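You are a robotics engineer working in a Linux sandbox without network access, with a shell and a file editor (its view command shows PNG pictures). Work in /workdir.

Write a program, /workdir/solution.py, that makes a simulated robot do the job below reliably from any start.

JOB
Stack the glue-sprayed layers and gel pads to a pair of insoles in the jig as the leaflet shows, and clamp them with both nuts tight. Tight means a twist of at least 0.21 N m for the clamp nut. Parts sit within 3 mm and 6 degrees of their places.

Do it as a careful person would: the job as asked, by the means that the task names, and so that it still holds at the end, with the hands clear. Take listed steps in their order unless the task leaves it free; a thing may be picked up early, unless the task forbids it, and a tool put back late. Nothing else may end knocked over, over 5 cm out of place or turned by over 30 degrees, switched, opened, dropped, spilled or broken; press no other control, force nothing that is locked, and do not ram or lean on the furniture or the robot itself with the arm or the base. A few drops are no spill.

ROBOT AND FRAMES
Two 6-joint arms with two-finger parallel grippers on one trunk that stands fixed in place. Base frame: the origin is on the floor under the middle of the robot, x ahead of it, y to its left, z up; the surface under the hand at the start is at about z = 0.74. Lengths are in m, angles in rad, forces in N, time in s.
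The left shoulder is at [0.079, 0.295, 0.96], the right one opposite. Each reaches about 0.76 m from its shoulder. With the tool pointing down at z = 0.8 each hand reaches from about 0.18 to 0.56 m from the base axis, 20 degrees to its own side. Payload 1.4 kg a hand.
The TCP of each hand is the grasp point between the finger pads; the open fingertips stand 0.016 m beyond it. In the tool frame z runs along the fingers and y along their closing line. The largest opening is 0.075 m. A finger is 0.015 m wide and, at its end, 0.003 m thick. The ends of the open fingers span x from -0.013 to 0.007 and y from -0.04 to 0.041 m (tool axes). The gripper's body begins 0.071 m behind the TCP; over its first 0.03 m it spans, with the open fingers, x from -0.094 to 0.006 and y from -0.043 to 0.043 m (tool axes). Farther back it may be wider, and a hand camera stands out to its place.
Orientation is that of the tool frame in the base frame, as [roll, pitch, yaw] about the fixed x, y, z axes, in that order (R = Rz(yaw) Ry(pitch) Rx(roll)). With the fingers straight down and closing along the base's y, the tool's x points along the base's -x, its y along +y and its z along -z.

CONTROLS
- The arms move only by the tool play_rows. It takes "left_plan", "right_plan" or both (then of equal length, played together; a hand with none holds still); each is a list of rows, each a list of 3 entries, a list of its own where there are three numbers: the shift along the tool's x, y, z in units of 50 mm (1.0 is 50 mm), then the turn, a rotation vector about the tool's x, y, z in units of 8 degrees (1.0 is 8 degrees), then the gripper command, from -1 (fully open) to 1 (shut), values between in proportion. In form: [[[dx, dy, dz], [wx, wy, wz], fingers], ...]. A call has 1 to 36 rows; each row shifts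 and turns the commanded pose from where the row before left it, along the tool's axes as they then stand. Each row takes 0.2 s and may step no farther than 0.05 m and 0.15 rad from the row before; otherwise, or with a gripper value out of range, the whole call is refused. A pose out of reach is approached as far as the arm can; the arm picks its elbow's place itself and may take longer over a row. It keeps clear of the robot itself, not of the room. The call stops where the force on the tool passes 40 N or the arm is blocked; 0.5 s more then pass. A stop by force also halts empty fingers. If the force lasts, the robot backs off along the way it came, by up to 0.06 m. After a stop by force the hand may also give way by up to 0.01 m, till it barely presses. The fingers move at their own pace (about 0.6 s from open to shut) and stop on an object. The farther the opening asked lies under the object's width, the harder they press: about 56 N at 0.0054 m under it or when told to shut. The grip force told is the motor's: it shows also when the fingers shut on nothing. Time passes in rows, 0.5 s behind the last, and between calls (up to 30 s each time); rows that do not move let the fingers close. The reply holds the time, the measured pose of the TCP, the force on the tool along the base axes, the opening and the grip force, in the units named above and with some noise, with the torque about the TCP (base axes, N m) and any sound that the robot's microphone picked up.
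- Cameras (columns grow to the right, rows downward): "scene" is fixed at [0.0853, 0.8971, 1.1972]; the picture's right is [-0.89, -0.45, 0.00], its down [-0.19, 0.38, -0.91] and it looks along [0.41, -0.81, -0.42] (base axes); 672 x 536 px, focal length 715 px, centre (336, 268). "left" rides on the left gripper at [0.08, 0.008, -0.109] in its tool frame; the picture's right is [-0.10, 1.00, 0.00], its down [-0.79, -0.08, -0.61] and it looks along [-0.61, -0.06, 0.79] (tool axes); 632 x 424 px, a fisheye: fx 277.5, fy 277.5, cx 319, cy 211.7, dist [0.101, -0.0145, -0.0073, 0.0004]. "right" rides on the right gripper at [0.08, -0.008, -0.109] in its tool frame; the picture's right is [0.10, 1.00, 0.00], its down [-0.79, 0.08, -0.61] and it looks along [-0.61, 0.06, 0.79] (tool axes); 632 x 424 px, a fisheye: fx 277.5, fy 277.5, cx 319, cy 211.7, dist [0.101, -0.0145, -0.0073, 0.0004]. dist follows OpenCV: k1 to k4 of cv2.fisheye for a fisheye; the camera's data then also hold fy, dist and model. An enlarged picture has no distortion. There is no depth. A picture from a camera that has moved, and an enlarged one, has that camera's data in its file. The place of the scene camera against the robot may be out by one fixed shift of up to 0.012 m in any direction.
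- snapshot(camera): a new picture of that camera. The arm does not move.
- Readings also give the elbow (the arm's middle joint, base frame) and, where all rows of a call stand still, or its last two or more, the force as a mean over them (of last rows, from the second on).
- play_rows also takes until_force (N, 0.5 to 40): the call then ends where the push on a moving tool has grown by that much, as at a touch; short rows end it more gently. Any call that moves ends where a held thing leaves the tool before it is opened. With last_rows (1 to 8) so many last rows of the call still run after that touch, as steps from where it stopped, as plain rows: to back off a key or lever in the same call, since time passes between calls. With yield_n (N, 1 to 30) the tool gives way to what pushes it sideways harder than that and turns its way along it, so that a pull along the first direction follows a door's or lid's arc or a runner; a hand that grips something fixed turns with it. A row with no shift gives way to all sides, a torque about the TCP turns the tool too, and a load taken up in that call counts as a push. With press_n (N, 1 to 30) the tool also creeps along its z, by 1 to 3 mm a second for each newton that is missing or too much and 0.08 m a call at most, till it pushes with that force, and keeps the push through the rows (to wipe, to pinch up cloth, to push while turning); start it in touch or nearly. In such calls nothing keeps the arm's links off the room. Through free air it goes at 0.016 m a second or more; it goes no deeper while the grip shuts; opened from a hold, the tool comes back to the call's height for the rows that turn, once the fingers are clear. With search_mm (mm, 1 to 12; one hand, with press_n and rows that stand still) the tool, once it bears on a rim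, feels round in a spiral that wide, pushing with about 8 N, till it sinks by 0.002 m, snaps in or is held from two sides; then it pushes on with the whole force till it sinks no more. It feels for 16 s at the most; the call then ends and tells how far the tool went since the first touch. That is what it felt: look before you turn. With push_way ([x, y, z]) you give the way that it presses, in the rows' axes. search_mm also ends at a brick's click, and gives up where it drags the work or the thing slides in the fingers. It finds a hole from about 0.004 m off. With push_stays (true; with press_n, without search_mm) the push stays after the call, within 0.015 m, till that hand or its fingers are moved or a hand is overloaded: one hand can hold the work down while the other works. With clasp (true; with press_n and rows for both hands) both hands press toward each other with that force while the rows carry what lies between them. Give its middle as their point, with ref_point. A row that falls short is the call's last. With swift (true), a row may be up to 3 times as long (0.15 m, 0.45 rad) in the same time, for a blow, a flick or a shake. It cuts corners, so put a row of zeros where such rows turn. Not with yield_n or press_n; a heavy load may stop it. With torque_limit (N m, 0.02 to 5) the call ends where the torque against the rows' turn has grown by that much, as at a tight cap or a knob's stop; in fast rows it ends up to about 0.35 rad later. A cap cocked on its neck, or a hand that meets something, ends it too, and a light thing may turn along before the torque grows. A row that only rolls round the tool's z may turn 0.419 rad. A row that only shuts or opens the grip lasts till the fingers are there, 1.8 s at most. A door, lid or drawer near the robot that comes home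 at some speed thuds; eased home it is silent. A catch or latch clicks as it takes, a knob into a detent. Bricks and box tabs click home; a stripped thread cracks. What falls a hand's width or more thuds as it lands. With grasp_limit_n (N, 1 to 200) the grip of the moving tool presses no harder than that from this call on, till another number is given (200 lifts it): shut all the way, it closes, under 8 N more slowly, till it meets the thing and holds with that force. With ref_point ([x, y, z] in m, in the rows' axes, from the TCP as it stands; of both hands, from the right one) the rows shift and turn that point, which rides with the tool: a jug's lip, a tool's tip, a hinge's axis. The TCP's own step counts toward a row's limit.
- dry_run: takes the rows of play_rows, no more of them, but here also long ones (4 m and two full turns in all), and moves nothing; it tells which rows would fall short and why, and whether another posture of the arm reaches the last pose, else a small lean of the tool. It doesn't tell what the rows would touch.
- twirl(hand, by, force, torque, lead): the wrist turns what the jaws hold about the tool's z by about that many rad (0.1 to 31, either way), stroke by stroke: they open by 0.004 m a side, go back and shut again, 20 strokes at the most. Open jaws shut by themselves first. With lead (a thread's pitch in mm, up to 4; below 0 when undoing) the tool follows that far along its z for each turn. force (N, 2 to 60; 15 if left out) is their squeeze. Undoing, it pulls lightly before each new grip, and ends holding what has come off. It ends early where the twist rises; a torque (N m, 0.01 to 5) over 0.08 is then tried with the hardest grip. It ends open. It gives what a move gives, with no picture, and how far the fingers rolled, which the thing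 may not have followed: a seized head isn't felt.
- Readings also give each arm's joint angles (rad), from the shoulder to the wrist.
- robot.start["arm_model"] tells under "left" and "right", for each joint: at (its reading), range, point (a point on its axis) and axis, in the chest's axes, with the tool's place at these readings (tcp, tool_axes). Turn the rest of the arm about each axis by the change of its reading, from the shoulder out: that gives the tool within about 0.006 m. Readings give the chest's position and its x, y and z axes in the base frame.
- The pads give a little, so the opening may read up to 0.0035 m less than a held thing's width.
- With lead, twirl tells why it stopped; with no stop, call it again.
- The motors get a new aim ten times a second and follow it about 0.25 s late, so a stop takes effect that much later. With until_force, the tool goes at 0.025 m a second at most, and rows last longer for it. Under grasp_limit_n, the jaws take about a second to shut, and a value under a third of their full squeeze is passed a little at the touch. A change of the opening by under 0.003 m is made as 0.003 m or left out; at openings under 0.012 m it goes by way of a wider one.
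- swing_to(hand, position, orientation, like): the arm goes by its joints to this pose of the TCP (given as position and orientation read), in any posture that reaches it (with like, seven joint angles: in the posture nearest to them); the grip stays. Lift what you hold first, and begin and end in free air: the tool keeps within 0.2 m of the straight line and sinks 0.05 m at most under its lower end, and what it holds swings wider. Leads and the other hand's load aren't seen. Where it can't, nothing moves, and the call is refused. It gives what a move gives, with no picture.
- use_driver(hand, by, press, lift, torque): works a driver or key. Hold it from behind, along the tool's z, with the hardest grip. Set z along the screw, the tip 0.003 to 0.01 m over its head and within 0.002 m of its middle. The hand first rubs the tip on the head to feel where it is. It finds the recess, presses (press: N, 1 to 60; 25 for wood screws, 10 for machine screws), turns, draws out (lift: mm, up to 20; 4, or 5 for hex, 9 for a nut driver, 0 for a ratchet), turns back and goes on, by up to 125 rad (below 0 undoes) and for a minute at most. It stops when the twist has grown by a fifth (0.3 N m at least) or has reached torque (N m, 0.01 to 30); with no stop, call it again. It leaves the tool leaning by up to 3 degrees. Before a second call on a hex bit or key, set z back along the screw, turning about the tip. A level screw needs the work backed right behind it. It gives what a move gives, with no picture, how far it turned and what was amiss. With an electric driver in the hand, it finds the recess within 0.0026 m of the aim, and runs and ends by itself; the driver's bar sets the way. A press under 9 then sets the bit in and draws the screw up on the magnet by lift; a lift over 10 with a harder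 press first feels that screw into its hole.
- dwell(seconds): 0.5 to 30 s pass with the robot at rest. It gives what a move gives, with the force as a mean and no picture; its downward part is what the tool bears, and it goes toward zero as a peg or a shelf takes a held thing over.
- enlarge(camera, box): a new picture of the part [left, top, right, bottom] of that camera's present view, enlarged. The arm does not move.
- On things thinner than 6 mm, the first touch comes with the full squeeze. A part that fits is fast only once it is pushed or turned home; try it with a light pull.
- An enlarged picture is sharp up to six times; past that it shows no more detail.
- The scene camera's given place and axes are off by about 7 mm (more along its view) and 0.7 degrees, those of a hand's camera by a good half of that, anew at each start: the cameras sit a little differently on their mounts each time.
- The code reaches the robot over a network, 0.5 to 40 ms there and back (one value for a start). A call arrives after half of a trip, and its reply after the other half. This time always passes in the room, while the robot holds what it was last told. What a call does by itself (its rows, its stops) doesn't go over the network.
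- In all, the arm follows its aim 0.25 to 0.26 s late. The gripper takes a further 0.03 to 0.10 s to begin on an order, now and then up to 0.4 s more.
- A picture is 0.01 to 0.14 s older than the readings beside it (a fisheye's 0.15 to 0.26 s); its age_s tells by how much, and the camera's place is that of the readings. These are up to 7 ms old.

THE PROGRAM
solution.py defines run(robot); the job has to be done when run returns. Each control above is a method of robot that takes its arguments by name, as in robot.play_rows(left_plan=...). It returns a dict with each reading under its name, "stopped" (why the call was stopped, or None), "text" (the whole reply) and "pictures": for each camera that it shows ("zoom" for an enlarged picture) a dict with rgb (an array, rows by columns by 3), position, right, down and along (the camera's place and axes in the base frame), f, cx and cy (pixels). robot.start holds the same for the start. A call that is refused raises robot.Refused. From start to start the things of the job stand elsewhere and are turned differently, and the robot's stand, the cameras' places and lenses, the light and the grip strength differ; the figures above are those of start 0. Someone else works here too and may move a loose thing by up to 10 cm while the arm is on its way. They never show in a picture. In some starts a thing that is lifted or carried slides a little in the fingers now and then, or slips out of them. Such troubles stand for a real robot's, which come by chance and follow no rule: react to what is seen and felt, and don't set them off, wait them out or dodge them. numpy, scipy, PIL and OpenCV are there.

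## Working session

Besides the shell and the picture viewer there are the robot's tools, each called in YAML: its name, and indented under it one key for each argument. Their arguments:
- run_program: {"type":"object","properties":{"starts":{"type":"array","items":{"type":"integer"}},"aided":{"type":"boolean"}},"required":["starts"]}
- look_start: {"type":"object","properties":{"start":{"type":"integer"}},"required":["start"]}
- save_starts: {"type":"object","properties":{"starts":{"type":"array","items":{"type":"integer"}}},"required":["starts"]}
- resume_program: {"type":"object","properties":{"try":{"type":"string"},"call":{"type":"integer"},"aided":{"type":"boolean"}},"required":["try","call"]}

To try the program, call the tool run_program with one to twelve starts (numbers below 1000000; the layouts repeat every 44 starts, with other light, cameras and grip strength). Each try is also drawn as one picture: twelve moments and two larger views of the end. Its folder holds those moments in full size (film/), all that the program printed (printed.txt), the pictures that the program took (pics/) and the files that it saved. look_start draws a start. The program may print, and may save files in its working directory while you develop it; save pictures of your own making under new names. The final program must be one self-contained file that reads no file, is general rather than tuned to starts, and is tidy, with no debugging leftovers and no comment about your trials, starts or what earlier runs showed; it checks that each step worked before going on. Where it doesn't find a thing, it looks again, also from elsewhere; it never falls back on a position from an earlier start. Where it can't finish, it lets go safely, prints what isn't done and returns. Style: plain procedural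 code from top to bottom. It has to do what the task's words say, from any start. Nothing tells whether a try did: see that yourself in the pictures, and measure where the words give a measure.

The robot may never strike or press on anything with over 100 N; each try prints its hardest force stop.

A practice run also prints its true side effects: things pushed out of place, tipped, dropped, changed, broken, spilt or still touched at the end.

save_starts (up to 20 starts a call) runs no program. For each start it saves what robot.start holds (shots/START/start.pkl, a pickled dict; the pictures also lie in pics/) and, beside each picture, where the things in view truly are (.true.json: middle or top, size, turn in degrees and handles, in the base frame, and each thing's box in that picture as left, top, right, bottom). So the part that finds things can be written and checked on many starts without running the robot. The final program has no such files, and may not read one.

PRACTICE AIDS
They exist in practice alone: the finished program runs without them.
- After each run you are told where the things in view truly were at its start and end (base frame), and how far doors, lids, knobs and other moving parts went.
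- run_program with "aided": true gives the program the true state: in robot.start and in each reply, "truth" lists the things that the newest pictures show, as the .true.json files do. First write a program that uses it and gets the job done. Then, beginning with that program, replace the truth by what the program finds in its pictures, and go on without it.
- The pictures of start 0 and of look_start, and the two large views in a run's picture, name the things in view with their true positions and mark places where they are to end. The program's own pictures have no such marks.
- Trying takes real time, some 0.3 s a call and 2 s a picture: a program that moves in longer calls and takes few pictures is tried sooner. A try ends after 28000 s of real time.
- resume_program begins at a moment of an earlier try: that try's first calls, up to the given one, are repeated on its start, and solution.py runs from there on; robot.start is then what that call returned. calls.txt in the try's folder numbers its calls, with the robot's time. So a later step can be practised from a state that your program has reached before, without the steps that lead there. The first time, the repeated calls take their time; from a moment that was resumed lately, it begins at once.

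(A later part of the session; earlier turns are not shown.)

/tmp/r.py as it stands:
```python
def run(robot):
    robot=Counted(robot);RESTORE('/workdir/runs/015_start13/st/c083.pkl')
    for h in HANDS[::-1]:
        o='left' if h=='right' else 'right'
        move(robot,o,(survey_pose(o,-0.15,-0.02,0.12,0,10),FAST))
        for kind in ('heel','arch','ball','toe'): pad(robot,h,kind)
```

```bash
cd /workdir && ls && wc -l src/*.py && cat build.py && cat exp/r.py && cat devlog.py
```

```text
ba.py
build.py
dev.py
devlog.py
exp
k0.py
lg.sh
mont.py
pics
py.sh
rng.sh
runs
shots
solution.py
src
start0
sv.py
  264 src/arm.py
   42 src/cam.py
  207 src/edges.py
  139 src/find.py
  123 src/handle.py
  130 src/kin.py
  109 src/look.py
   51 src/move.py
  134 src/shapes.py
  417 src/steps.py
  165 src/survey.py
 1781 total
import sys
src=''.join(open(f'/workdir/src/{f}.py').read() for f in open('/workdir/src/order.txt').read().split())
open('/workdir/solution.py','w').write(src+'\n\n'+open('/workdir/devlog.py').read()+''.join(open(f).read() for f in sys.argv[1:]))
compile(open('/workdir/solution.py').read(),'solution.py','exec')
def run(robot):
    robot=Counted(robot)
    try:
        survey(robot);CHECK('survey')
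        home=THINGS['jig']['pose'][:3,3].copy()
        make_room(robot)
        assemble(robot)
        if home[0]-THINGS['jig']['pose'][0,3]>0.02: push_jig(robot,home)
        for h in HANDS: stand_by(robot,h)
    except (Unfinished,Mishap) as e:
        print('UNFINISHED',e);LOG('UNFINISHED',e)
import pickle,os,sys
np.set_printoptions(precision=2,suppress=True,linewidth=190)
_T0=time.time()
def _fmt(a):
    if isinstance(a,list): return "("+" ".join(_fmt(x) for x in a)+")"
    if isinstance(a,np.ndarray) and a.ndim==1: return '['+' '.join('%.1f'%x if abs(x)<100 else '%.0f'%x for x in a)+']'
    if isinstance(a,dict): return ' '.join(f"{k.replace('left ','L').replace('right ','R')}:{_fmt(v)}" for k,v in a.items() if not (isinstance(v,tuple) and len(v)==2 and np.isscalar(v[0]) and v[0]==0))
    if isinstance(a,tuple): return '/'.join(_fmt(x) for x in a)
    if isinstance(a,(float,np.floating)): return '%.2f'%a
    return str(a)
def LOG(*a): print(*[_fmt(x) for x in a],flush=True)
_N={'calls':0,'clock':0}
def overlay(v,names=None,scale=1):
    m=cv2.resize((255*(v['rgb']/255)**0.75).astype('u1'),None,fx=scale,fy=scale,interpolation=cv2.INTER_CUBIC)
    fr=cv2.resize(v['free'],None,fx=scale,fy=scale,interpolation=cv2.INTER_NEAREST);m[fr==0,2]=np.clip(m[fr==0,2].astype(int)+30,0,255)
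    for n,rows in visible_edges(v,THINGS,names or list(THINGS)).items():
        for p in project(v,apply(THINGS[n]['pose'],rows[:,:3])):
            x,y=np.round((p+0.5)*scale-0.5).astype(int);k=1+(scale>1 or v['dist'] is None)
            m[y:y+k,x:x+k]=(0,255,0)
    return m
def _state():
    return ARMS,{n:{k:x for k,x in t.items() if k!='shape'} for n,t in THINGS.items()}
def SHOW(v):
    os.makedirs('st',exist_ok=True)
    pickle.dump((_state(),{k:x for k,x in v.items() if k not in('smooth','distances')}),open('st/v%03d.pkl'%_N['calls'],'wb'))
def CHECK(tag=''):
    os.makedirs('st',exist_ok=True)
    pickle.dump((_state(),None),open('st/c%03d.pkl'%_N['calls'],'wb'));LOG('=== checkpoint',tag,'clock',_N['clock'],'real %.0f cpu %.0f'%(time.time()-_T0,time.process_time()))
def _shape(n):
    if n=='jig': return jig_shape()
    if n=='bar': return bar_shape()
    if 'nut' in n: return nut_shape()
    s,k=n.split();return tray_shape(SIDE[s]) if k=='tray' else part_shape(k,SIDE[s])
def RESTORE(f):
    (a,t),v=pickle.load(open(f,'rb'));ARMS.clear();ARMS.update(a);THINGS.clear()
    for n in t: THINGS[n]={**t[n],'shape':_shape(n)}
    _N['calls']=int(os.path.basename(f)[1:-4])
    if v: fr=v['free'];prepare(v);v['free']=fr
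    return v
def LOG(*a): print('[%d]'%_N['calls'],*[_fmt(x) for x in a],flush=True,file=open('log.txt','a') if '/runs/' in os.getcwd() else sys.stdout)
class Counted:
    def __init__(s,r): s._r=r;s.start=r.start;s.Refused=r.Refused;s.spent={}
    def __getattr__(s,n):
        def f(**k):
            t=time.time();r=getattr(s._r,n)(**k);_N['calls']+=1;_N['clock']=r.get('clock',_N['clock'])
            a=s.spent.setdefault(n,[0,0]);a[0]+=1;a[1]+=time.time()-t
            odd=[l for l in r['text'].split('\n') if not l.startswith(('clock','left_','right_','chest','left joints','right joints'))]
            if odd and n not in('snapshot','enlarge'): LOG('SAID',odd)
            return r
        return f
```

```bash
cd /workdir && cat src/kin.py src/cam.py src/shapes.py
```

```text
import time

import cv2
import numpy as np
from scipy.interpolate import CubicSpline
from scipy.spatial.transform import Rotation

MM = 0.001
DEG = np.pi / 180
SIDE = {"left": 1, "right": -1}
HANDS = ("left", "right")
RANDOM = np.random.default_rng(0)


# ---------------------------------------------------------------- frames

def turn(vector):
    return cv2.Rodrigues(np.asarray(vector, float))[0]


def turn_vector(matrix):
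    return Rotation.from_matrix(matrix).as_rotvec()


def frame(position=(0, 0, 0), rotation=None):
    T = np.eye(4)
    T[:3, 3] = position
    if rotation is not None:
        T[:3, :3] = rotation
    return T


def flat(x, y, z, yaw=0.0):
    return frame((x, y, z), turn((0, 0, yaw)))


def inverse(T):
    return np.linalg.inv(T)


def apply(T, points):
    return np.asarray(points) @ T[:3, :3].T + T[:3, 3]


def yaw_of(T):
    return np.arctan2(T[1, 0], T[0, 0])


def wrap(angle):
    return (angle + np.pi) % (2 * np.pi) - np.pi


def unit(v):
    return v / np.maximum(np.linalg.norm(v, axis=-1, keepdims=True), 1e-12)


def raised(T, dz):
    return frame((0, 0, dz)) @ T


def pointing(heading, tilt):
    """Tool axes with a level closing line and the fingers tilted from straight down toward the heading."""
    return turn((0, 0, heading)) @ turn((0, -tilt, 0)) @ np.diag([-1.0, 1.0, -1.0])


def difference(A, B):
    """Shift and turn (base axes) that lead from pose B to pose A."""
    return np.r_[A[:3, 3] - B[:3, 3], turn_vector(A[:3, :3] @ B[:3, :3].T)]


def displaced(T, step):
    return frame(T[:3, 3] + step[:3], turn(step[3:]) @ T[:3, :3])


def lever(offset):
    """Carries a small shift and turn over to a point at that offset."""
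    return np.block([[np.eye(3), np.cross(offset, np.eye(3))], [np.zeros((3, 3)), np.eye(3)]])


# ---------------------------------------------------------------- kinematics

ARM_BASE = {hand: np.array([0.06, 0.3 * SIDE[hand], 0.96]) for hand in HANDS}
LINKS = np.array([[0.02, 0, 0], [0, 0, 0.264], [0.245, 0, 0.06], [0, 0, -0.074], [0, 0, 0], [-0.044, 0, -0.1663]])
AXES = np.eye(3)[[2, 1, 1, 1, 0, 2]]
JOINT_LOW = np.array([-2.5, -1.535, -1.535, -3.106, -1.535, -2.059])
JOINT_HIGH = np.array([2.5, 2.059, 1.483, -0.035, 1.535, 2.059])


def forward(hand, q):
    """Tool pose and Jacobian at the joint angles q."""
    R, p = np.eye(3), ARM_BASE[hand]
    points, axes = [], []
    for axis, angle, link in zip(AXES, q, LINKS):
        points.append(p)
        axes.append(R @ axis)
        R = R @ turn(axis * angle)
        p = p + R @ link
    axes = np.array(axes)
    return frame(p, R * [-1, 1, -1]), np.vstack([np.cross(axes, p - np.array(points)).T, axes.T])


def solve_arm(hand, T, margin=0.03):
    """Joint angles for a tool pose, or None where it is not in reach with that margin (rad)."""
    R = T[:3, :3] * [-1, 1, -1]
    wrist = T[:3, 3] - R @ LINKS[5] - ARM_BASE[hand]
    azimuth = np.arctan2(wrist[1], wrist[0])
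    R = turn((0, 0, -azimuth)) @ R
    pitch, roll, spin = np.arctan2(R[0, 2], R[2, 2]), -np.arcsin(R[1, 2]), np.arctan2(R[1, 0], R[1, 1])
    out = np.hypot(wrist[0], wrist[1]) - LINKS[0, 0] - LINKS[3, 2] * np.sin(pitch)
    up = wrist[2] - LINKS[3, 2] * np.cos(pitch)
    upper, fore = LINKS[1, 2], np.linalg.norm(LINKS[2])
    cosine = (out ** 2 + up ** 2 - upper ** 2 - fore ** 2) / (2 * upper * fore)
    if abs(cosine) > np.cos(0.1 + 5 * margin):
        return None
    bend = np.arccos(cosine)
    shoulder = np.arctan2(out, up) - np.arctan2(fore * np.sin(bend), upper + fore * cosine)
    elbow = bend - np.arctan2(LINKS[2, 0], LINKS[2, 2])
    q = np.array([azimuth, shoulder, elbow, pitch - shoulder - elbow, roll, spin])
    return q if np.all(q > JOINT_LOW + margin) and np.all(q < JOINT_HIGH - margin) else None


def read_joints(reply, hand):
    """Joint angles from a reply, refined with the tool's pose reading."""
    a, s = reply[hand + "_joint angles"], SIDE[hand]
    q = np.array([-s * a[0], a[1], a[3] - np.pi / 2, a[4] - np.pi / 2, s * (a[5] - np.pi / 2), s * a[6]])
    T, J = forward(hand, q)
    read = frame(reply[hand + "_position"], Rotation.from_euler("xyz", reply[hand + "_orientation"]).as_matrix())
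    weight = np.array([5, 5, 5, 1, 1, 1.0])
    A = J * weight[:, None]
    return q + np.linalg.solve(A.T @ A + np.eye(6), A.T @ (difference(read, T) * weight))


# ---------------------------------------------------------------- cameras

def make_view(picture):
    """A picture with its lens and the camera pose that the robot reports."""
    u, _, vt = np.linalg.svd(np.column_stack([picture["right"], picture["down"], picture["along"]]))
    dist = picture.get("dist")
    return {"rgb": picture["rgb"], "pose": frame(picture["position"], u @ vt), "f": float(picture["f"]),
            "centre": np.array([picture["cx"], picture["cy"]]) - (0.5 if dist is None else 0.62), "dist": dist,
            "size": np.array(picture["rgb"].shape[1::-1])}


def to_pixels(view, points):
    """Pixels of points given in the camera's frame."""
    if view["dist"] is None:
        return points[..., :2] / np.maximum(points[..., 2:], 1e-3) * view["f"] + view["centre"]
    radius = np.maximum(np.linalg.norm(points[..., :2], axis=-1, keepdims=True), 1e-9)
    angle = np.minimum(np.arctan2(radius, points[..., 2:]), 1.6)
    bent = angle * np.polyval([*view["dist"][::-1], 1], angle ** 2)
    return points[..., :2] / radius * bent * view["f"] + view["centre"]


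def project(view, points):
    return to_pixels(view, apply(inverse(view["pose"]), points))


def rays(view, pixels):
    """Unit directions (base axes) of pixels."""
    xy = (np.asarray(pixels, float) - view["centre"]) / view["f"]
    depth = np.ones_like(xy[..., :1])
    if view["dist"] is not None:
        bent = np.maximum(np.linalg.norm(xy, axis=-1, keepdims=True), 1e-9)
        table = np.linspace(0, 1.5, 600)
        angle = np.interp(bent, table * np.polyval([*view["dist"][::-1], 1], table ** 2), table)
        xy, depth = xy / bent * np.sin(angle), np.cos(angle)
    return unit(np.concatenate([xy, depth], -1)) @ view["pose"][:3, :3].T


def sample(image, pixels):
    pixels = np.asarray(pixels, np.float32)
    return cv2.remap(image, pixels[..., 0], pixels[..., 1], cv2.INTER_LINEAR, borderMode=cv2.BORDER_CONSTANT)


# ---------------------------------------------------------------- shapes of the kit (mm, for the left foot)

TABLE = 0.7395
SOLE = np.array([[-95.75, -6.01], [-94.35, -14.82], [-89.33, -22.34], [-82.32, -28.01], [-72.84, -31.49], [-60.52, -32.11], [-47.26, -30.32], [-31.86, -27.45], [-17.52, -25.88], [-4.23, -26.48], [11.13, -29.01], [26.37, -32.23], [41.92, -34.8], [54.08, -34.83], [66.03, -32.26], [79.62, -26.82], [87.69, -21.31], [92.92, -14.42], [95.44, -6.1], [95.4, 2.84], [91.32, 12.08], [84.45, 19.16], [74.53, 25.97], [63.47, 30.89], [50.5, 34.09], [37.17, 35.12], [23.85, 34.18], [8.45, 31.37], [-7.78, 27.25], [-23.94, 23.0], [-40.35, 19.73], [-54.8, 18.44], [-70.33, 16.86], [-81.02, 13.5], [-89.22, 7.59], [-93.7, 1.43]])
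CUT_OUTS = {"heel": (-66.37, -7.36), "arch": (-14.38, -0.15), "ball": (35.64, 0.56), "toe": (72.68, -1.5)}
PAD_SIZE = {"heel": (28, 28), "arch": (42, 16), "ball": (32, 32), "toe": (20, 20)}
PAD_PLAY = 0.4
PAD_POSTS = {"heel": (-128.3, 119), "arch": (-196.3, 129), "ball": (-201.3, 79), "toe": (-131.3, 72)}
NEST = (0.2, 52.15)
LINE_OUT = -0.58
PINS = np.array([(91.0, 70.8), (91.4, 29.1), (39.6, 91.25), (41.2, 13.3), (-91.5, 63.3), (-91.7, 27.2)])
STUD_Y, STUD_TOP, PLATE_TOP, PIN_TOP = 103.0, 63.6, 14.0, 34.0
TRAY_BOX = (-233.6, 101.4, -160.5, 149.1)
TRAY_TOP, RAIL_TOP, POST_TOP = 9.0, 17.0, 16.0
RAILS = (-51, 20, 60)
BAR_SIZE = (232, 22, 8)
BAR_HOLE = 10.0
NUT_WIDTH, NUT_HEIGHT, NUT_BORE, BOSS_WIDTH, BOSS_HEIGHT = 30, 16, 8.55, 18, 6
HEAD_MIDDLE = (NUT_HEIGHT + BOSS_HEIGHT) / 2 * MM
THICK = {"board": 3, "foam": 5, "cover": 3, "block": 14, "heel": 5, "arch": 5, "ball": 5, "toe": 5}
FINGER_BACK = [(5.57, 3.3, 11.62), (5.51, 5.74, -1.99), (5.68, 7.66, -13.19), (5.86, 10.0, -19.28),
               (5.49, 13.97, -27.95), (6.57, 18.17, -40.19), (8.74, 22.59, -54.3)]
FINGER_FRONT = [(4.0, -0.05, 13.74), (-5.18, -0.05, 13.67), (-10.68, -0.05, 7.78), (-18.2, -0.04, -0.7),
                (-33.61, 1.0, -17.88), (-45.81, 1.84, -31.28)]
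FINGER_END = [(5.14, 0.12, 13.89), (5.69, 2.47, 14.28)]


def oval(x, y, length, width):
    angle = np.linspace(0, 2 * np.pi, 48, endpoint=False) + np.pi / 48
    return np.column_stack([x + width / 2 * np.cos(angle) + np.sign(np.cos(angle)) * (length - width) / 2,
                            y + width / 2 * np.sin(angle)])


def box(x0, x1, y0, y1):
    return np.array([(x0, y0), (x1, y0), (x1, y1), (x0, y1)], float)


def mirrored(loop, side):
    return (np.asarray(loop, float) * [1, side])[::side]


def sole_loop():
    ring = np.vstack([SOLE, SOLE[:1]])
    way = np.r_[0, np.cumsum(np.linalg.norm(np.diff(ring, axis=0), axis=1))]
    return CubicSpline(way, ring, bc_type="periodic")(np.linspace(0, way[-1], 400, endpoint=False))


def grown(loop, by):
    return loop + by * unit(np.roll(loop, -1, 0) - np.roll(loop, 1, 0))[:, ::-1] * [1, -1]


def walk(loop, step):
    """Evenly spaced points (m) of a closed loop (mm) and its directions there."""
    ring = np.vstack([loop, loop[:1]])
    way = np.r_[0, np.cumsum(np.linalg.norm(np.diff(ring, axis=0), axis=1))]
    count = max(int(way[-1] / step), 24)
    at = (np.arange(count) + 0.5) * way[-1] / count
    before, here, after = [np.column_stack([np.interp(at + d, way, ring[:, 0]), np.interp(at + d, way, ring[:, 1]),
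                                            0 * at]) for d in (-0.4, 0, 0.4)]
    return here * MM, unit(after - before)


def slab(loop, z0, z1, holes=(), step=3.0, blunt=0.1):
    """An upright prism: points of its rims, and a raster of its footprint for sight lines."""
    rims = [walk(loop, step)] + [walk(hole[::-1], step) for hole in holes]
    corner = loop.min(0) - 2
    filled = np.zeros(((loop.max(0) + 2 - corner) * 4).astype(int)[::-1], np.uint8)
    for k, ring in enumerate([loop, *holes]):
        cv2.fillPoly(filled, [np.round((ring - corner) * 4).astype(np.int32)], int(k == 0))
    return {"points": np.vstack([r[0] for r in rims]), "along": np.vstack([r[1] for r in rims]),
            "z": (z0 * MM, z1 * MM), "corner": corner * MM, "blunt": blunt * MM,
            "depth": cv2.distanceTransform(filled, cv2.DIST_L2, 5) * MM / 4}


def shape(slabs, rods=(), lines=()):
    """rods: (x, y, radius, z0, z1) of upright pins; lines: (points, directions, whether printed) of other edges."""
    return {"slabs": slabs, "rods": np.reshape(rods, (-1, 5)) * MM, "lines": lines}


def part_shape(kind, side):
    if kind in PAD_SIZE:
        return shape([slab(oval(0, 0, *PAD_SIZE[kind]), 0, THICK[kind], step=1.5)])
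    holes = [oval(*CUT_OUTS[pad], *np.add(PAD_SIZE[pad], 2 * PAD_PLAY)) for pad in PAD_SIZE] if kind == "foam" else []
    return shape([slab(mirrored(sole_loop(), side), 0, THICK[kind], [mirrored(hole, side) for hole in holes], 2.5)])


def tray_shape(side):
    return shape([slab(mirrored(box(*TRAY_BOX), side), 0, TRAY_TOP - 0.8, step=8, blunt=1.0)])


def jig_shape():
    pins = [(x, y * side, 2.5, PLATE_TOP, PIN_TOP) for x, y in PINS for side in (1, -1)]
    studs = [(0, STUD_Y * side, 4, PLATE_TOP, STUD_TOP) for side in (1, -1)]
    outlines = [walk(mirrored(grown(sole_loop(), LINE_OUT) + NEST, side), 3.0) for side in (1, -1)]
    lines = [(points + [0, 0, PLATE_TOP * MM], along, True) for points, along in outlines]
    ends = [walk(oval(0, STUD_Y * side, 6, 6), 1.0) for side in (1, -1)]
    lines += [(points + [0, 0, STUD_TOP * MM], along, False) for points, along in ends]
    return shape([slab(box(-115, 115, -118, 118), 0, PLATE_TOP - 0.8, step=4, blunt=0.7)], pins + studs, lines)


def bar_shape():
    length, width, height = BAR_SIZE
    holes = [oval(STUD_Y * side, 0, BAR_HOLE, BAR_HOLE) for side in (1, -1)]
    return shape([slab(box(-length / 2, length / 2, -width / 2, width / 2), 0, height, holes, 2.5)])


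def nut_shape():
    angle = (np.arange(12) + 0.5) * 30 * DEG
    head = NUT_WIDTH / 2 * np.column_stack([np.cos(angle), np.sin(angle)])
    return shape([slab(head, BOSS_HEIGHT, NUT_HEIGHT, [oval(0, 0, NUT_BORE, NUT_BORE)], 1.2),
                  slab(oval(0, 0, BOSS_WIDTH, BOSS_WIDTH), 0, BOSS_HEIGHT + 3, step=1.2)])


def fingers_shape(width):
    """The outlines of both fingers as the hand's camera sees them, in the tool frame."""
    lines = []
    for side in (1, -1):
        for corners in (FINGER_BACK, FINGER_FRONT, FINGER_END):
            corners = (np.array(corners) * MM + [0, width / 2, 0]) * [1, side, 1]
            lines += [(np.linspace(a, b, 13)[1::2], np.tile(unit(b - a), (6, 1)), False)
                      for a, b in zip(corners, corners[1:])]
    return shape([], lines=lines)


def tray_place(kind, side):
    """Where a part belongs on its tray, in the tray's frame."""
    if kind in PAD_POSTS:
        x, y = PAD_POSTS[kind]
        return flat(x * MM, y * side * MM, POST_TOP * MM)
    if kind == "block":
        return flat(-162.4 * MM, -55.4 * side * MM, TRAY_TOP * MM, side * np.pi / 2)
    return flat(0, {"board": -0.1, "foam": 0, "cover": 0.1}[kind] * side, RAIL_TOP * MM)
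```

```bash
cd /workdir && cat src/edges.py src/arm.py
```

```text
# ---------------------------------------------------------------- model edges and what hides them

def model_edges(thing, eye):
    """Edge samples of a thing that face the eye, in its own frame.

    Rows hold the point, the edge's direction, the way (m along z) to the twin rim, 1 for a printed line,
    and how blunt the edge is (m).
    """
    eye = apply(inverse(thing["pose"]), eye)
    rows = []

    def add(points, along, blunt, twin=0.0, printed=0.0):
        rows.append(np.column_stack([points, along, np.tile([twin, printed, blunt], (len(points), 1))]))

    for part in thing["shape"]["slabs"]:
        points, along, (z0, z1) = part["points"], part["along"], part["z"]
        facing = np.cross(eye - points, along)[:, 2] > 0
        for z, other in ((z1, z0), (z0, z1)):
            add(points[facing] + [0, 0, z], along[facing], part["blunt"], other - z)
            if (eye[2] - z) * (z - other) > 0:
                add(points[~facing] + [0, 0, z], along[~facing], part["blunt"])
    for x, y, radius, z0, z1 in thing["shape"]["rods"]:
        across = unit(np.array([y - eye[1], eye[0] - x, 0])) * radius
        axis = np.array([(x, y, z) for z in np.arange(z0 + 2 * MM, z1 - 4 * MM, 3 * MM)])
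        add(np.vstack([axis + across, axis - across]), np.tile([0, 0, 1.0], (2 * len(axis), 1)), 0.5 * MM)
    for points, along, printed in thing["shape"]["lines"]:
        add(points, along, 0.1 * MM, printed=printed)
    return np.vstack(rows)


def depth_inside(part, xy):
    """How far (m) points lie within the footprint of a slab."""
    cell = np.round((xy - part["corner"]) * 4 / MM).astype(int)
    rows, columns = part["depth"].shape
    return part["depth"][np.clip(cell[..., 1], 0, rows - 1), np.clip(cell[..., 0], 0, columns - 1)]


def hidden(points, eye, things):
    """Which points lie behind one of the things, seen from the eye."""
    out = np.zeros(len(points), bool)
    for thing in things:
        back = inverse(thing["pose"])
        p = apply(back, points)
        way = apply(back, eye) - p
        rise = np.where(np.abs(way[:, 2]) < 1e-6, 1e-6, way[:, 2])
        start = 0.7 * MM / np.linalg.norm(way, axis=1)
        for part in thing["shape"]["slabs"]:
            z0, z1 = part["z"]
            for z in np.linspace(z0, z1, 2 + int((z1 - z0) / (4 * MM))):
                t = (z - p[:, 2]) / rise
                k = np.flatnonzero((t > start) & (t < 1) & ~out)
                out[k] = depth_inside(part, p[k, :2] + t[k, None] * way[k, :2]) > 0.6 * MM
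        for x, y, radius, z0, z1 in thing["shape"]["rods"]:
            to_rod = [x, y] - p[:, :2]
            t = np.sum(to_rod * way[:, :2], 1) / np.maximum(np.sum(way[:, :2] ** 2, 1), 1e-9)
            t = np.clip(t, 0, np.maximum((z1 - p[:, 2]) / rise, 0))
            near = np.linalg.norm(to_rod - t[:, None] * way[:, :2], axis=1) < radius + 0.7 * MM
            out |= near & (t > 0) & (np.linalg.norm(to_rod, axis=1) > radius + 0.1 * MM)
    return out


def in_sight(view, points, things):
    free = sample(view["free"], project(view, points)[None])[0] > 250
    free[free] = ~hidden(points[free], view["pose"][:3, 3], things)
    return free


def visible_edges(view, things, names):
    """The edge samples of the named things that the view can show."""
    edges = [model_edges(things[name], view["pose"][:3, 3]) for name in names]
    points = np.vstack([apply(things[name]["pose"], rows[:, :3]) for name, rows in zip(names, edges)])
    seen = np.split(in_sight(view, points, things.values()), np.cumsum([len(rows) for rows in edges])[:-1])
    return {name: rows[keep] for name, rows, keep in zip(names, edges, seen)}


def mask_hand(view, tool, width, margin):
    """Marks the pixels that the fingers and the gripper's body cover, and a margin (px) round them."""
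    cover = np.zeros_like(view["free"])
    root = [(9, 27, -61), (9, 24, -72), (0, 10, -120), (0, -40, -120), (5, -40, -66), (-60, 2, -50)]
    corners = np.array(FINGER_FRONT[::-1] + FINGER_END + FINGER_BACK + root) * MM + [0, width / 2, 0]
    outline = np.linspace(corners, np.roll(corners, -1, 0), 6, axis=1).reshape(-1, 3)
    for side in (1, -1):
        pixels = project(view, apply(tool, outline * [1, side, 1]))
        cv2.fillPoly(cover, [np.round(np.clip(pixels, -5000, 5000)).astype(np.int32)], 1)
    view["free"][cv2.dilate(cover, np.ones((2 * margin + 1,) * 2, np.uint8)) > 0] = 0


# ---------------------------------------------------------------- matching edges

def prepare(view):
    """Adds the smoothed picture, its noise level and the mask of usable pixels."""
    view["smooth"] = cv2.GaussianBlur(view["rgb"].astype(np.float32), (0, 0), 0.8)
    rows, columns = view["rgb"].shape[:2]
    view["free"] = np.zeros((rows, columns), np.uint8)
    view["free"][4:-4, 4:-4] = 255
    if view["dist"] is not None:
        v, u = np.ogrid[:rows, :columns]
        view["free"][np.hypot(u - view["centre"][0], v - view["centre"][1]) > 1.12 * view["f"]] = 0
    slope = np.linalg.norm(view["smooth"][::3, 1::3][:, :columns // 3] - view["smooth"][::3, ::3][:, :columns // 3], axis=2)
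    view["noise"] = max(float(np.median(slope)), 0.4)
    return view


def edge_distances(view):
    """For eight edge directions, each pixel's distance to the nearest such edge."""
    if "distances" not in view:
        image = cv2.GaussianBlur(view["smooth"], (0, 0), 0.7)
        gain = 100 / (image.mean(2, keepdims=True) + 40)
        dx, dy = cv2.Sobel(image, cv2.CV_32F, 1, 0) * gain, cv2.Sobel(image, cv2.CV_32F, 0, 1) * gain
        edge = cv2.Canny(dx.astype(np.int16), dy.astype(np.int16), 12, 26, L2gradient=True) > 0
        edge &= view["free"] > 0
        normal = 0.5 * np.arctan2(2 * (dx * dy).sum(2), (dx * dx - dy * dy).sum(2))
        sector = (normal / np.pi * 8 + 4) % 8
        view["distances"] = np.array([
            cv2.distanceTransform((~(edge & (np.abs((sector - k + 4) % 8 - 4) < 1.0))).astype(np.uint8), cv2.DIST_L2, 3)
            for k in range(8)])
    return view["distances"]


def match_scores(view, points, along, motions, width):
    """How well edge samples (base frame) lie on the picture's edges after each of the rigid motions."""
    T = (inverse(view["pose"]) @ motions).astype(np.float32)
    both = np.vstack([points, points + along * MM]).astype(np.float32)
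    here, there = np.split(to_pixels(view, both @ T[:, :3, :3].transpose(0, 2, 1) + T[:, None, :3, 3]), 2, axis=1)
    sector = np.round(np.arctan2(*np.moveaxis(there - here, 2, 0)[::-1]) / np.pi * 8).astype(int) % 8
    rows, columns = view["free"].shape
    u = np.clip(np.round(here[..., 0]), 0, columns - 1).astype(int)
    v = np.clip(np.round(here[..., 1]), 0, rows - 1).astype(int)
    closeness = 1 / (1 + (edge_distances(view)[sector, v, u] / width) ** 2)
    return np.where(view["free"][v, u] > 0, closeness, 0.3).mean(1)


def motions_about(pivot, steps):
    """Rigid motions from steps (shift and turn in the axes of the pivot frame)."""
    M = np.tile(np.eye(4), (len(steps), 1, 1))
    M[:, :3, :3] = Rotation.from_rotvec(steps[:, 3:]).as_matrix()
    M[:, :3, 3] = steps[:, :3]
    return pivot @ M @ inverse(pivot)


def search(views, things, names, pivot, spread, tries=1200):
    """The common rigid motion of the named things, within the spread, that best fits the views."""
    samples = []
    for view in views:
        edges = visible_edges(view, things, names)
        points = np.vstack([apply(things[name]["pose"], rows[:, :3]) for name, rows in edges.items()])
        along = np.vstack([rows[:, 3:6] @ things[name]["pose"][:3, :3].T for name, rows in edges.items()])
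        if len(points) >= 10:
            nearness = 1 / np.linalg.norm(points - view["pose"][:3, 3], axis=1)
            pick = RANDOM.choice(len(points), min(len(points), 260), replace=False, p=nearness / nearness.sum())
            samples.append((view, points[pick], along[pick]))
    if not samples:
        return np.eye(4), 0.0
    spread = np.asarray(spread, float)
    steps = np.vstack([np.zeros(6), RANDOM.uniform(-1, 1, (tries, 6)) * spread])
    scatter = 1.3 * tries ** (-1 / np.count_nonzero(spread))
    for width, keep in ((8, 40), (6, 25), (4, 15), (3, 8), (2, 5), (1.5, 3), (1.5, 1)):
        motions = motions_about(pivot, steps)
        scores = np.concatenate([
            np.average([match_scores(*s, some, width) for s in samples], 0, [len(s[1]) for s in samples])
            for some in np.array_split(motions, 1 + len(motions) // 250)])
        best = steps[np.argsort(-scores)[:keep]]
        noise = RANDOM.normal(size=(400, 6)) * RANDOM.uniform(0.2, 1, (400, 1))
        steps = np.vstack([best, best[np.arange(400) % keep] + noise * spread * scatter])
        scatter *= 0.65
    return motions_about(pivot, best)[0], float(scores.max())


def find_edges(view, pixels, normals, line_width, reach):
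    """Offset (px) along each normal to the likeliest edge or printed line (width > 0), and whether there is one."""
    steps = np.arange(-reach - 5, reach + 5.1, 0.5)
    line = pixels[:, None] + steps[:, None] * normals[:, None]
    sideways = normals[:, None, ::-1] * [1.2, -1.2]
    profile = sum(sample(view["smooth"], line + k * sideways) for k in (-1, 0, 1)) / 3
    middle = np.arange(8, len(steps) - 8)
    slope = np.linalg.norm(profile[:, middle + 1] - profile[:, middle - 1], axis=2)
    grey, flank = profile.mean(2), np.clip(np.round(1.3 * line_width), 3, 8).astype(int)[:, None]
    trough = np.minimum(*[np.take_along_axis(grey, middle + k * flank, 1) for k in (-1, 1)]) - grey[:, middle]
    strength = np.where(line_width[:, None] > 0, 2 * trough, slope)
    strength = (strength[:, :-2] + 2 * strength[:, 1:-1] + strength[:, 2:]) / 4
    before, here, after = strength[:, :-2], strength[:, 1:-1], strength[:, 2:]
    peak = (here > before) & (here >= after) & (here > 0.8 + 1.5 * view["noise"])
    score = np.where(peak, np.sqrt(np.abs(here)) / (1 + (steps[10:-10] / (0.6 * reach)) ** 2), 0)
    k = np.arange(len(pixels)), score.argmax(1)
    shift = 0.25 * (after[k] - before[k]) / np.maximum(2 * here[k] - before[k] - after[k], 1e-6)
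    return steps[10:-10][k[1]] + np.clip(shift, -0.5, 0.5), score[k] > 0


def measure(view, pose, rows, reach):
    """Matches edge samples of a thing at a pose.

    Returns their points, the gradient of the offset by a point's shift, the offsets (NaN: no edge) and their spread.
    """
    points = apply(pose, rows[:, :3])
    pixels = project(view, points)
    gradient = (project(view, points[:, None] + 1e-5 * np.eye(3)) - pixels[:, None]) / 1e-5
    normals = unit(np.einsum("nk,nkj->nj", rows[:, 3:6] @ pose[:3, :3].T, gradient))[:, ::-1] * [1, -1]
    gradient = np.einsum("nkj,nj->nk", gradient, normals)
    scale = np.linalg.norm(gradient, axis=1)
    line_width = rows[:, 7] * 0.8 * MM * np.linalg.norm(np.cross(gradient, pose[:3, 2]), axis=1)
    offset, found = find_edges(view, pixels, normals, line_width, reach)
    twin = gradient @ pose[:3, 2] * rows[:, 6]
    twin = np.where(np.abs(twin) < 3.5, twin, 0)
    spread = np.sqrt(0.25 + (0.6 * twin) ** 2 + (scale * rows[:, 8]) ** 2)
    return points, gradient, np.where(found, offset - twin / 2, np.nan), spread


# ---------------------------------------------------------------- where the arms truly are

ARMS = {}
THINGS = {}
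TIP = np.array([0, 0, 15.1 * MM])
TRAIL = np.array([7.8, 25.0, 11.0, 11.5, 12.0, 11.0]) * 1e-3
DROOP = np.array([0.4, -2.7, -3.6, 0.5, 0.0, -0.6]) * 1e-3
WIND_UP = np.array([0.1, 0.045, 0.01, 0.08, 0.17, 0.1])
BACKLASH = np.array([2.8, 0, 0, 0, 0, 0]) * 1e-3
STIFFNESS = np.array([80, 80, 80, 10, 10, 10.0])
WEIGHT = {"block": 0.9, "bar": 1.1, "nut": 0.6}
WRIST_SAG = 0.012
WRIST_LAG = np.array([0, 0, 0, 0.45, 0.45, 0.45])
# Errors of an arm: joint offsets, its mounting against the table, the camera's mounting on the hand.
ERROR_SPREAD = np.r_[[0.01, 0.015, 0.015, 0.035, 0.035, 0.025], [0.02, 0.02, 0.005, 0.01, 0.02, 0.05],
                     [0.004] * 3, [0.006] * 3]


class Unfinished(Exception):
    """A step that can't be completed."""


class Mishap(Exception):
    """An attempt that went wrong and can be made again."""


def new_arm(hand, reply, view):
    """The record of an arm, from a reading and a picture taken at rest."""
    q = read_joints(reply, hand)
    return {"joints": q, "command": q, "way": np.zeros(6), "adrift": False, "width": 0.075, "opening": 0.075,
            "errors": np.zeros(18), "rest": np.eye(4), "sightings": [], "fingers": (np.zeros(6), np.zeros((6, 6))),
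            "lens": view, "mount": inverse(forward(hand, q)[0]) @ view["pose"], "holds": None}


def sag(q):
    return -WRIST_SAG * np.array([0, 0, 0, np.sin(q[1:4].sum()), np.sin(q[4]), 0])


def link_angles(hand):
    """The read joint angles, corrected for what gives between the motors and the links."""
    q = ARMS[hand]["joints"]
    lag = ARMS[hand]["command"] - q
    return q + sag(q) - WIND_UP * lag - BACKLASH * np.tanh(lag / 0.003)


def arm_stand(hand):
    return displaced(frame(ARM_BASE[hand]), ARMS[hand]["errors"][6:12]) @ frame(-ARM_BASE[hand])


def camera_mount(hand):
    return displaced(ARMS[hand]["mount"], ARMS[hand]["errors"][12:])


def modelled_tool(hand, angles):
    return arm_stand(hand) @ forward(hand, angles + ARMS[hand]["errors"][:6])[0]


def tool_pose(hand):
    return ARMS[hand]["rest"] @ modelled_tool(hand, link_angles(hand))


def joints_for(hand, pose, margin=0.05):
    """The joint readings at which the tool truly stands at the pose, or None."""
    q = solve_arm(hand, inverse(ARMS[hand]["rest"] @ arm_stand(hand)) @ pose, margin)
    if q is None:
        return None
    q = q - ARMS[hand]["errors"][:6] - sag(q)
    return q if np.all(q > JOINT_LOW + margin) and np.all(q < JOINT_HIGH - margin) else None


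def reached_by(hand, pose):
    q = joints_for(hand, pose, 0.025)
    if q is None:
        raise Mishap(f"the {hand} hand doesn't reach {np.round(pose[:3, 3], 3)}")
    return q


def calibrate(hand):
    """Fits the arm's errors to the camera poses that its pictures have shown."""
    arm = ARMS[hand]
    seen_mount, sureness = arm["fingers"]
    noise = np.array([0.4 * MM] * 3 + [0.0012] * 3)
    for scale in (1000, 30, 5, 3):
        H, g = np.diag(ERROR_SPREAD ** -2), -arm["errors"] / ERROR_SPREAD ** 2
        H[12:, 12:] += sureness
        g[12:] += sureness @ (seen_mount - arm["errors"][12:])
        for angles, seen in arm["sightings"]:
            tool, J = forward(hand, angles + arm["errors"][:6])
            tool = arm_stand(hand) @ tool
            camera = tool @ camera_mount(hand)
            A = np.hstack([lever(camera[:3, 3] - tool[:3, 3]) @ J, lever(camera[:3, 3] - ARM_BASE[hand]),
                           np.kron(np.eye(2), tool[:3, :3])]) / noise[:, None]
            miss = difference(seen, camera) / noise
            weight = 1 / (1 + np.mean(miss ** 2) / scale ** 2)
            H += weight * A.T @ A
            g += weight * A.T @ miss
        arm["errors"] = arm["errors"] + np.linalg.solve(H, g)
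    arm["rest"] = np.eye(4)


# ---------------------------------------------------------------- moving

def kind_of(name):
    return name.split()[-1]


def carried_by(name):
    """The thing and all that rests on it."""
    return [name] + [n for other in THINGS if THINGS[other]["on"] == name for n in carried_by(other)]


def shift_thing(name, motion):
    for each in carried_by(name):
        THINGS[each]["pose"] = motion @ THINGS[each]["pose"]


def note_joints(hand, q):
    arm = ARMS[hand]
    arm["joints"] = q
    if arm["holds"]:
        THINGS[arm["holds"]]["pose"] = tool_pose(hand) @ arm["grip"]


def note_reply(reply):
    for hand in HANDS:
        ARMS[hand]["width"] = reply[hand + "_gripper_width"]
        note_joints(hand, read_joints(reply, hand))
    return reply


def way_length(hand, a, b, parts=1):
    """How far (m) the tool goes between two sets of joint angles; a turn counts as the way of a point 0.33 m out."""
    poses = [forward(hand, q)[0] for q in np.linspace(a, b, parts + 1)]
    steps = np.array([difference(B, A) for A, B in zip(poses, poses[1:])]).reshape(-1, 2, 3)
    return parts * np.max(np.linalg.norm(steps, axis=2) * [1, 0.333])


def rows_between(hand, a, b):
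    """Joint commands from a to b in as few rows as are allowed."""
    return list(np.linspace(a, b, 2 + int(way_length(hand, a, b) / 0.048))[1:])


def eased(hand, a, b, pace):
    """Joint angles from a to b, at most pace (m) apart, slowing down so that the arm doesn't swing past b."""
    length = way_length(hand, a, b, 5)
    for count in range(1, 400):
        k = np.minimum(np.arange(count), 9)
        steps = np.minimum(pace, np.minimum(0.006 * 2.5 ** k, 0.0015 * 2.0 ** k[::-1]))
        if steps.sum() >= length:
            break
    return [a + share * (b - a) for share in np.cumsum(steps)[:-1] / steps.sum()] + [b]


def trail(q):
    """How far friction keeps each joint behind its command; it grows with the weight that the joint bears."""
    reach = 0.264 * np.sin(q[1]) + 0.2 * np.cos(q[1] + q[2] - 0.24) - 0.055 * np.sin(q[1:4].sum())
    return TRAIL + [0, 0.063 * (reach - 0.376), 0, 0.01 * (abs(np.sin(q[1:4].sum())) - 0.26), 0, 0]


def give(hand, q, force):
    """How far the joints give where the fingertips push with the force (N, base axes)."""
    T, J = forward(hand, q)
    return (lever(T[:3, :3] @ TIP) @ J)[:3].T @ force / STIFFNESS


def at_rest(hand, q):
    """The command that leaves the joints at q, in the middle of their friction."""
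    weight = WEIGHT.get(kind_of(ARMS[hand]["holds"] or "nothing"), 0)
    return q + DROOP + give(hand, q, [0, 0, weight])


def lead(hand, path, loads=None):
    """Joint commands under which the joints follow the path in spite of their friction and the slow wrist."""
    path = np.array([path[0], *path, path[-1], path[-1]])
    way, commands = np.zeros(6), [ARMS[hand]["command"]]
    for before, q, after, load in zip(path, path[1:], path[2:], loads or 0 * path):
        step = np.where(np.any(q != before), q - before, after - q)
        way = np.where(step == 0, way, np.sign(step))
        aim = at_rest(hand, q) + load + way * trail(q) + WRIST_LAG * (after - before) / 2
        commands += rows_between(hand, commands[-1], aim)
    ARMS[hand]["way"] = way
    return commands[1:]


def plan(hand, stops):
    """Joint commands through the stops, (pose, m per row) each."""
    path = [link_angles(hand)]
    if any(np.linalg.norm((pose - tool_pose(hand))[:3, 3]) > 0.1 for pose, _ in stops):
        ARMS[hand]["rest"] = np.eye(4)
    for pose, pace in stops:
        goal = reached_by(hand, pose)
        goal = np.where(np.abs(goal - path[-1]) < 0.001, path[-1], goal)
        path += path[-1:] * (len(path) > 1) + eased(hand, path[-1], goal, pace)
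    return lead(hand, path)


def play(robot, commands, **options):
    """Plays joint commands for one hand or both."""
    count = max(len(each) for each in commands.values())
    plans = {}
    for hand, each in commands.items():
        poses = [forward(hand, q)[0] for q in [ARMS[hand]["command"], *each] + each[-1:] * (count - len(each))]
        steps = [inverse(A) @ B for A, B in zip(poses, poses[1:])]
        fingers = float(np.clip(1 - ARMS[hand]["opening"] / 0.0375, -1, 1))
        plans[hand] = [[(T[:3, 3] / 0.05).round(9).tolist(), (turn_vector(T[:3, :3]) / (8 * DEG)).round(9).tolist(),
                        fingers] for T in steps]
        ARMS[hand]["command"] = each[-1]
    for first in range(0, count, 36):
        reply = robot.play_rows(**{hand + "_plan": rows[first:first + 36] for hand, rows in plans.items()}, **options)
        note_reply(reply)
        if reply["stopped"]:
            for hand in HANDS:
                ARMS[hand]["adrift"] = True
            for hand in commands:
                ARMS[hand]["command"] = ARMS[hand]["joints"]
            raise Mishap(reply["stopped"])
    return reply


def move_hands(robot, ways, **options):
    return play(robot, {hand: plan(hand, stops) for hand, stops in ways.items()}, **options)


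def move(robot, hand, *stops, **options):
    return move_hands(robot, {hand: stops}, **options)


def nudge(robot, hand, goal, rows=1):
    """A short move that goes on from the present command, and so keeps what that is off by."""
    arm, q = ARMS[hand], link_angles(hand)
    step = reached_by(hand, goal) - q
    way = np.where(np.abs(step) < 0.0012, arm["way"], np.sign(step))
    start = arm["command"] + 0.9 * (way - arm["way"]) * trail(q)
    commands = rows_between(hand, arm["command"], start + step / rows)
    arm["way"] = way
    return play(robot, {hand: commands + [start + step * min(k / rows, 1) for k in range(2, rows + 3)]})


def bearing(hand, steps):
    """Joint commands through the steps, (pose, force in base axes) each, with the fingertips pushing that hard."""
    path = [link_angles(hand)] + [reached_by(hand, pose) for pose, _ in steps]
    loads = [give(hand, q, force) for q, (_, force) in zip(path[1:], steps)]
    return lead(hand, path, loads[:1] + loads + loads[-1:])


def bear(robot, hand, steps):
    return play(robot, {hand: bearing(hand, steps)})


def set_fingers(robot, hand, opening, **options):
    """Moves the fingers while the arm rests on its friction."""
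    ARMS[hand].update(opening=opening, way=np.zeros(6))
    commands = rows_between(hand, ARMS[hand]["command"], at_rest(hand, link_angles(hand)))
    return play(robot, {hand: commands + commands[-1:] * 3}, **options)


def swing(robot, hand, q):
    """Sets the arm's command anew, by its joints."""
    T = forward(hand, q)[0]
    ARMS[hand].update(command=q, adrift=False)
    return note_reply(robot.swing_to(hand=hand, position=T[:3, 3].tolist(),
                                     orientation=Rotation.from_matrix(T[:3, :3]).as_euler("xyz").tolist()))
```

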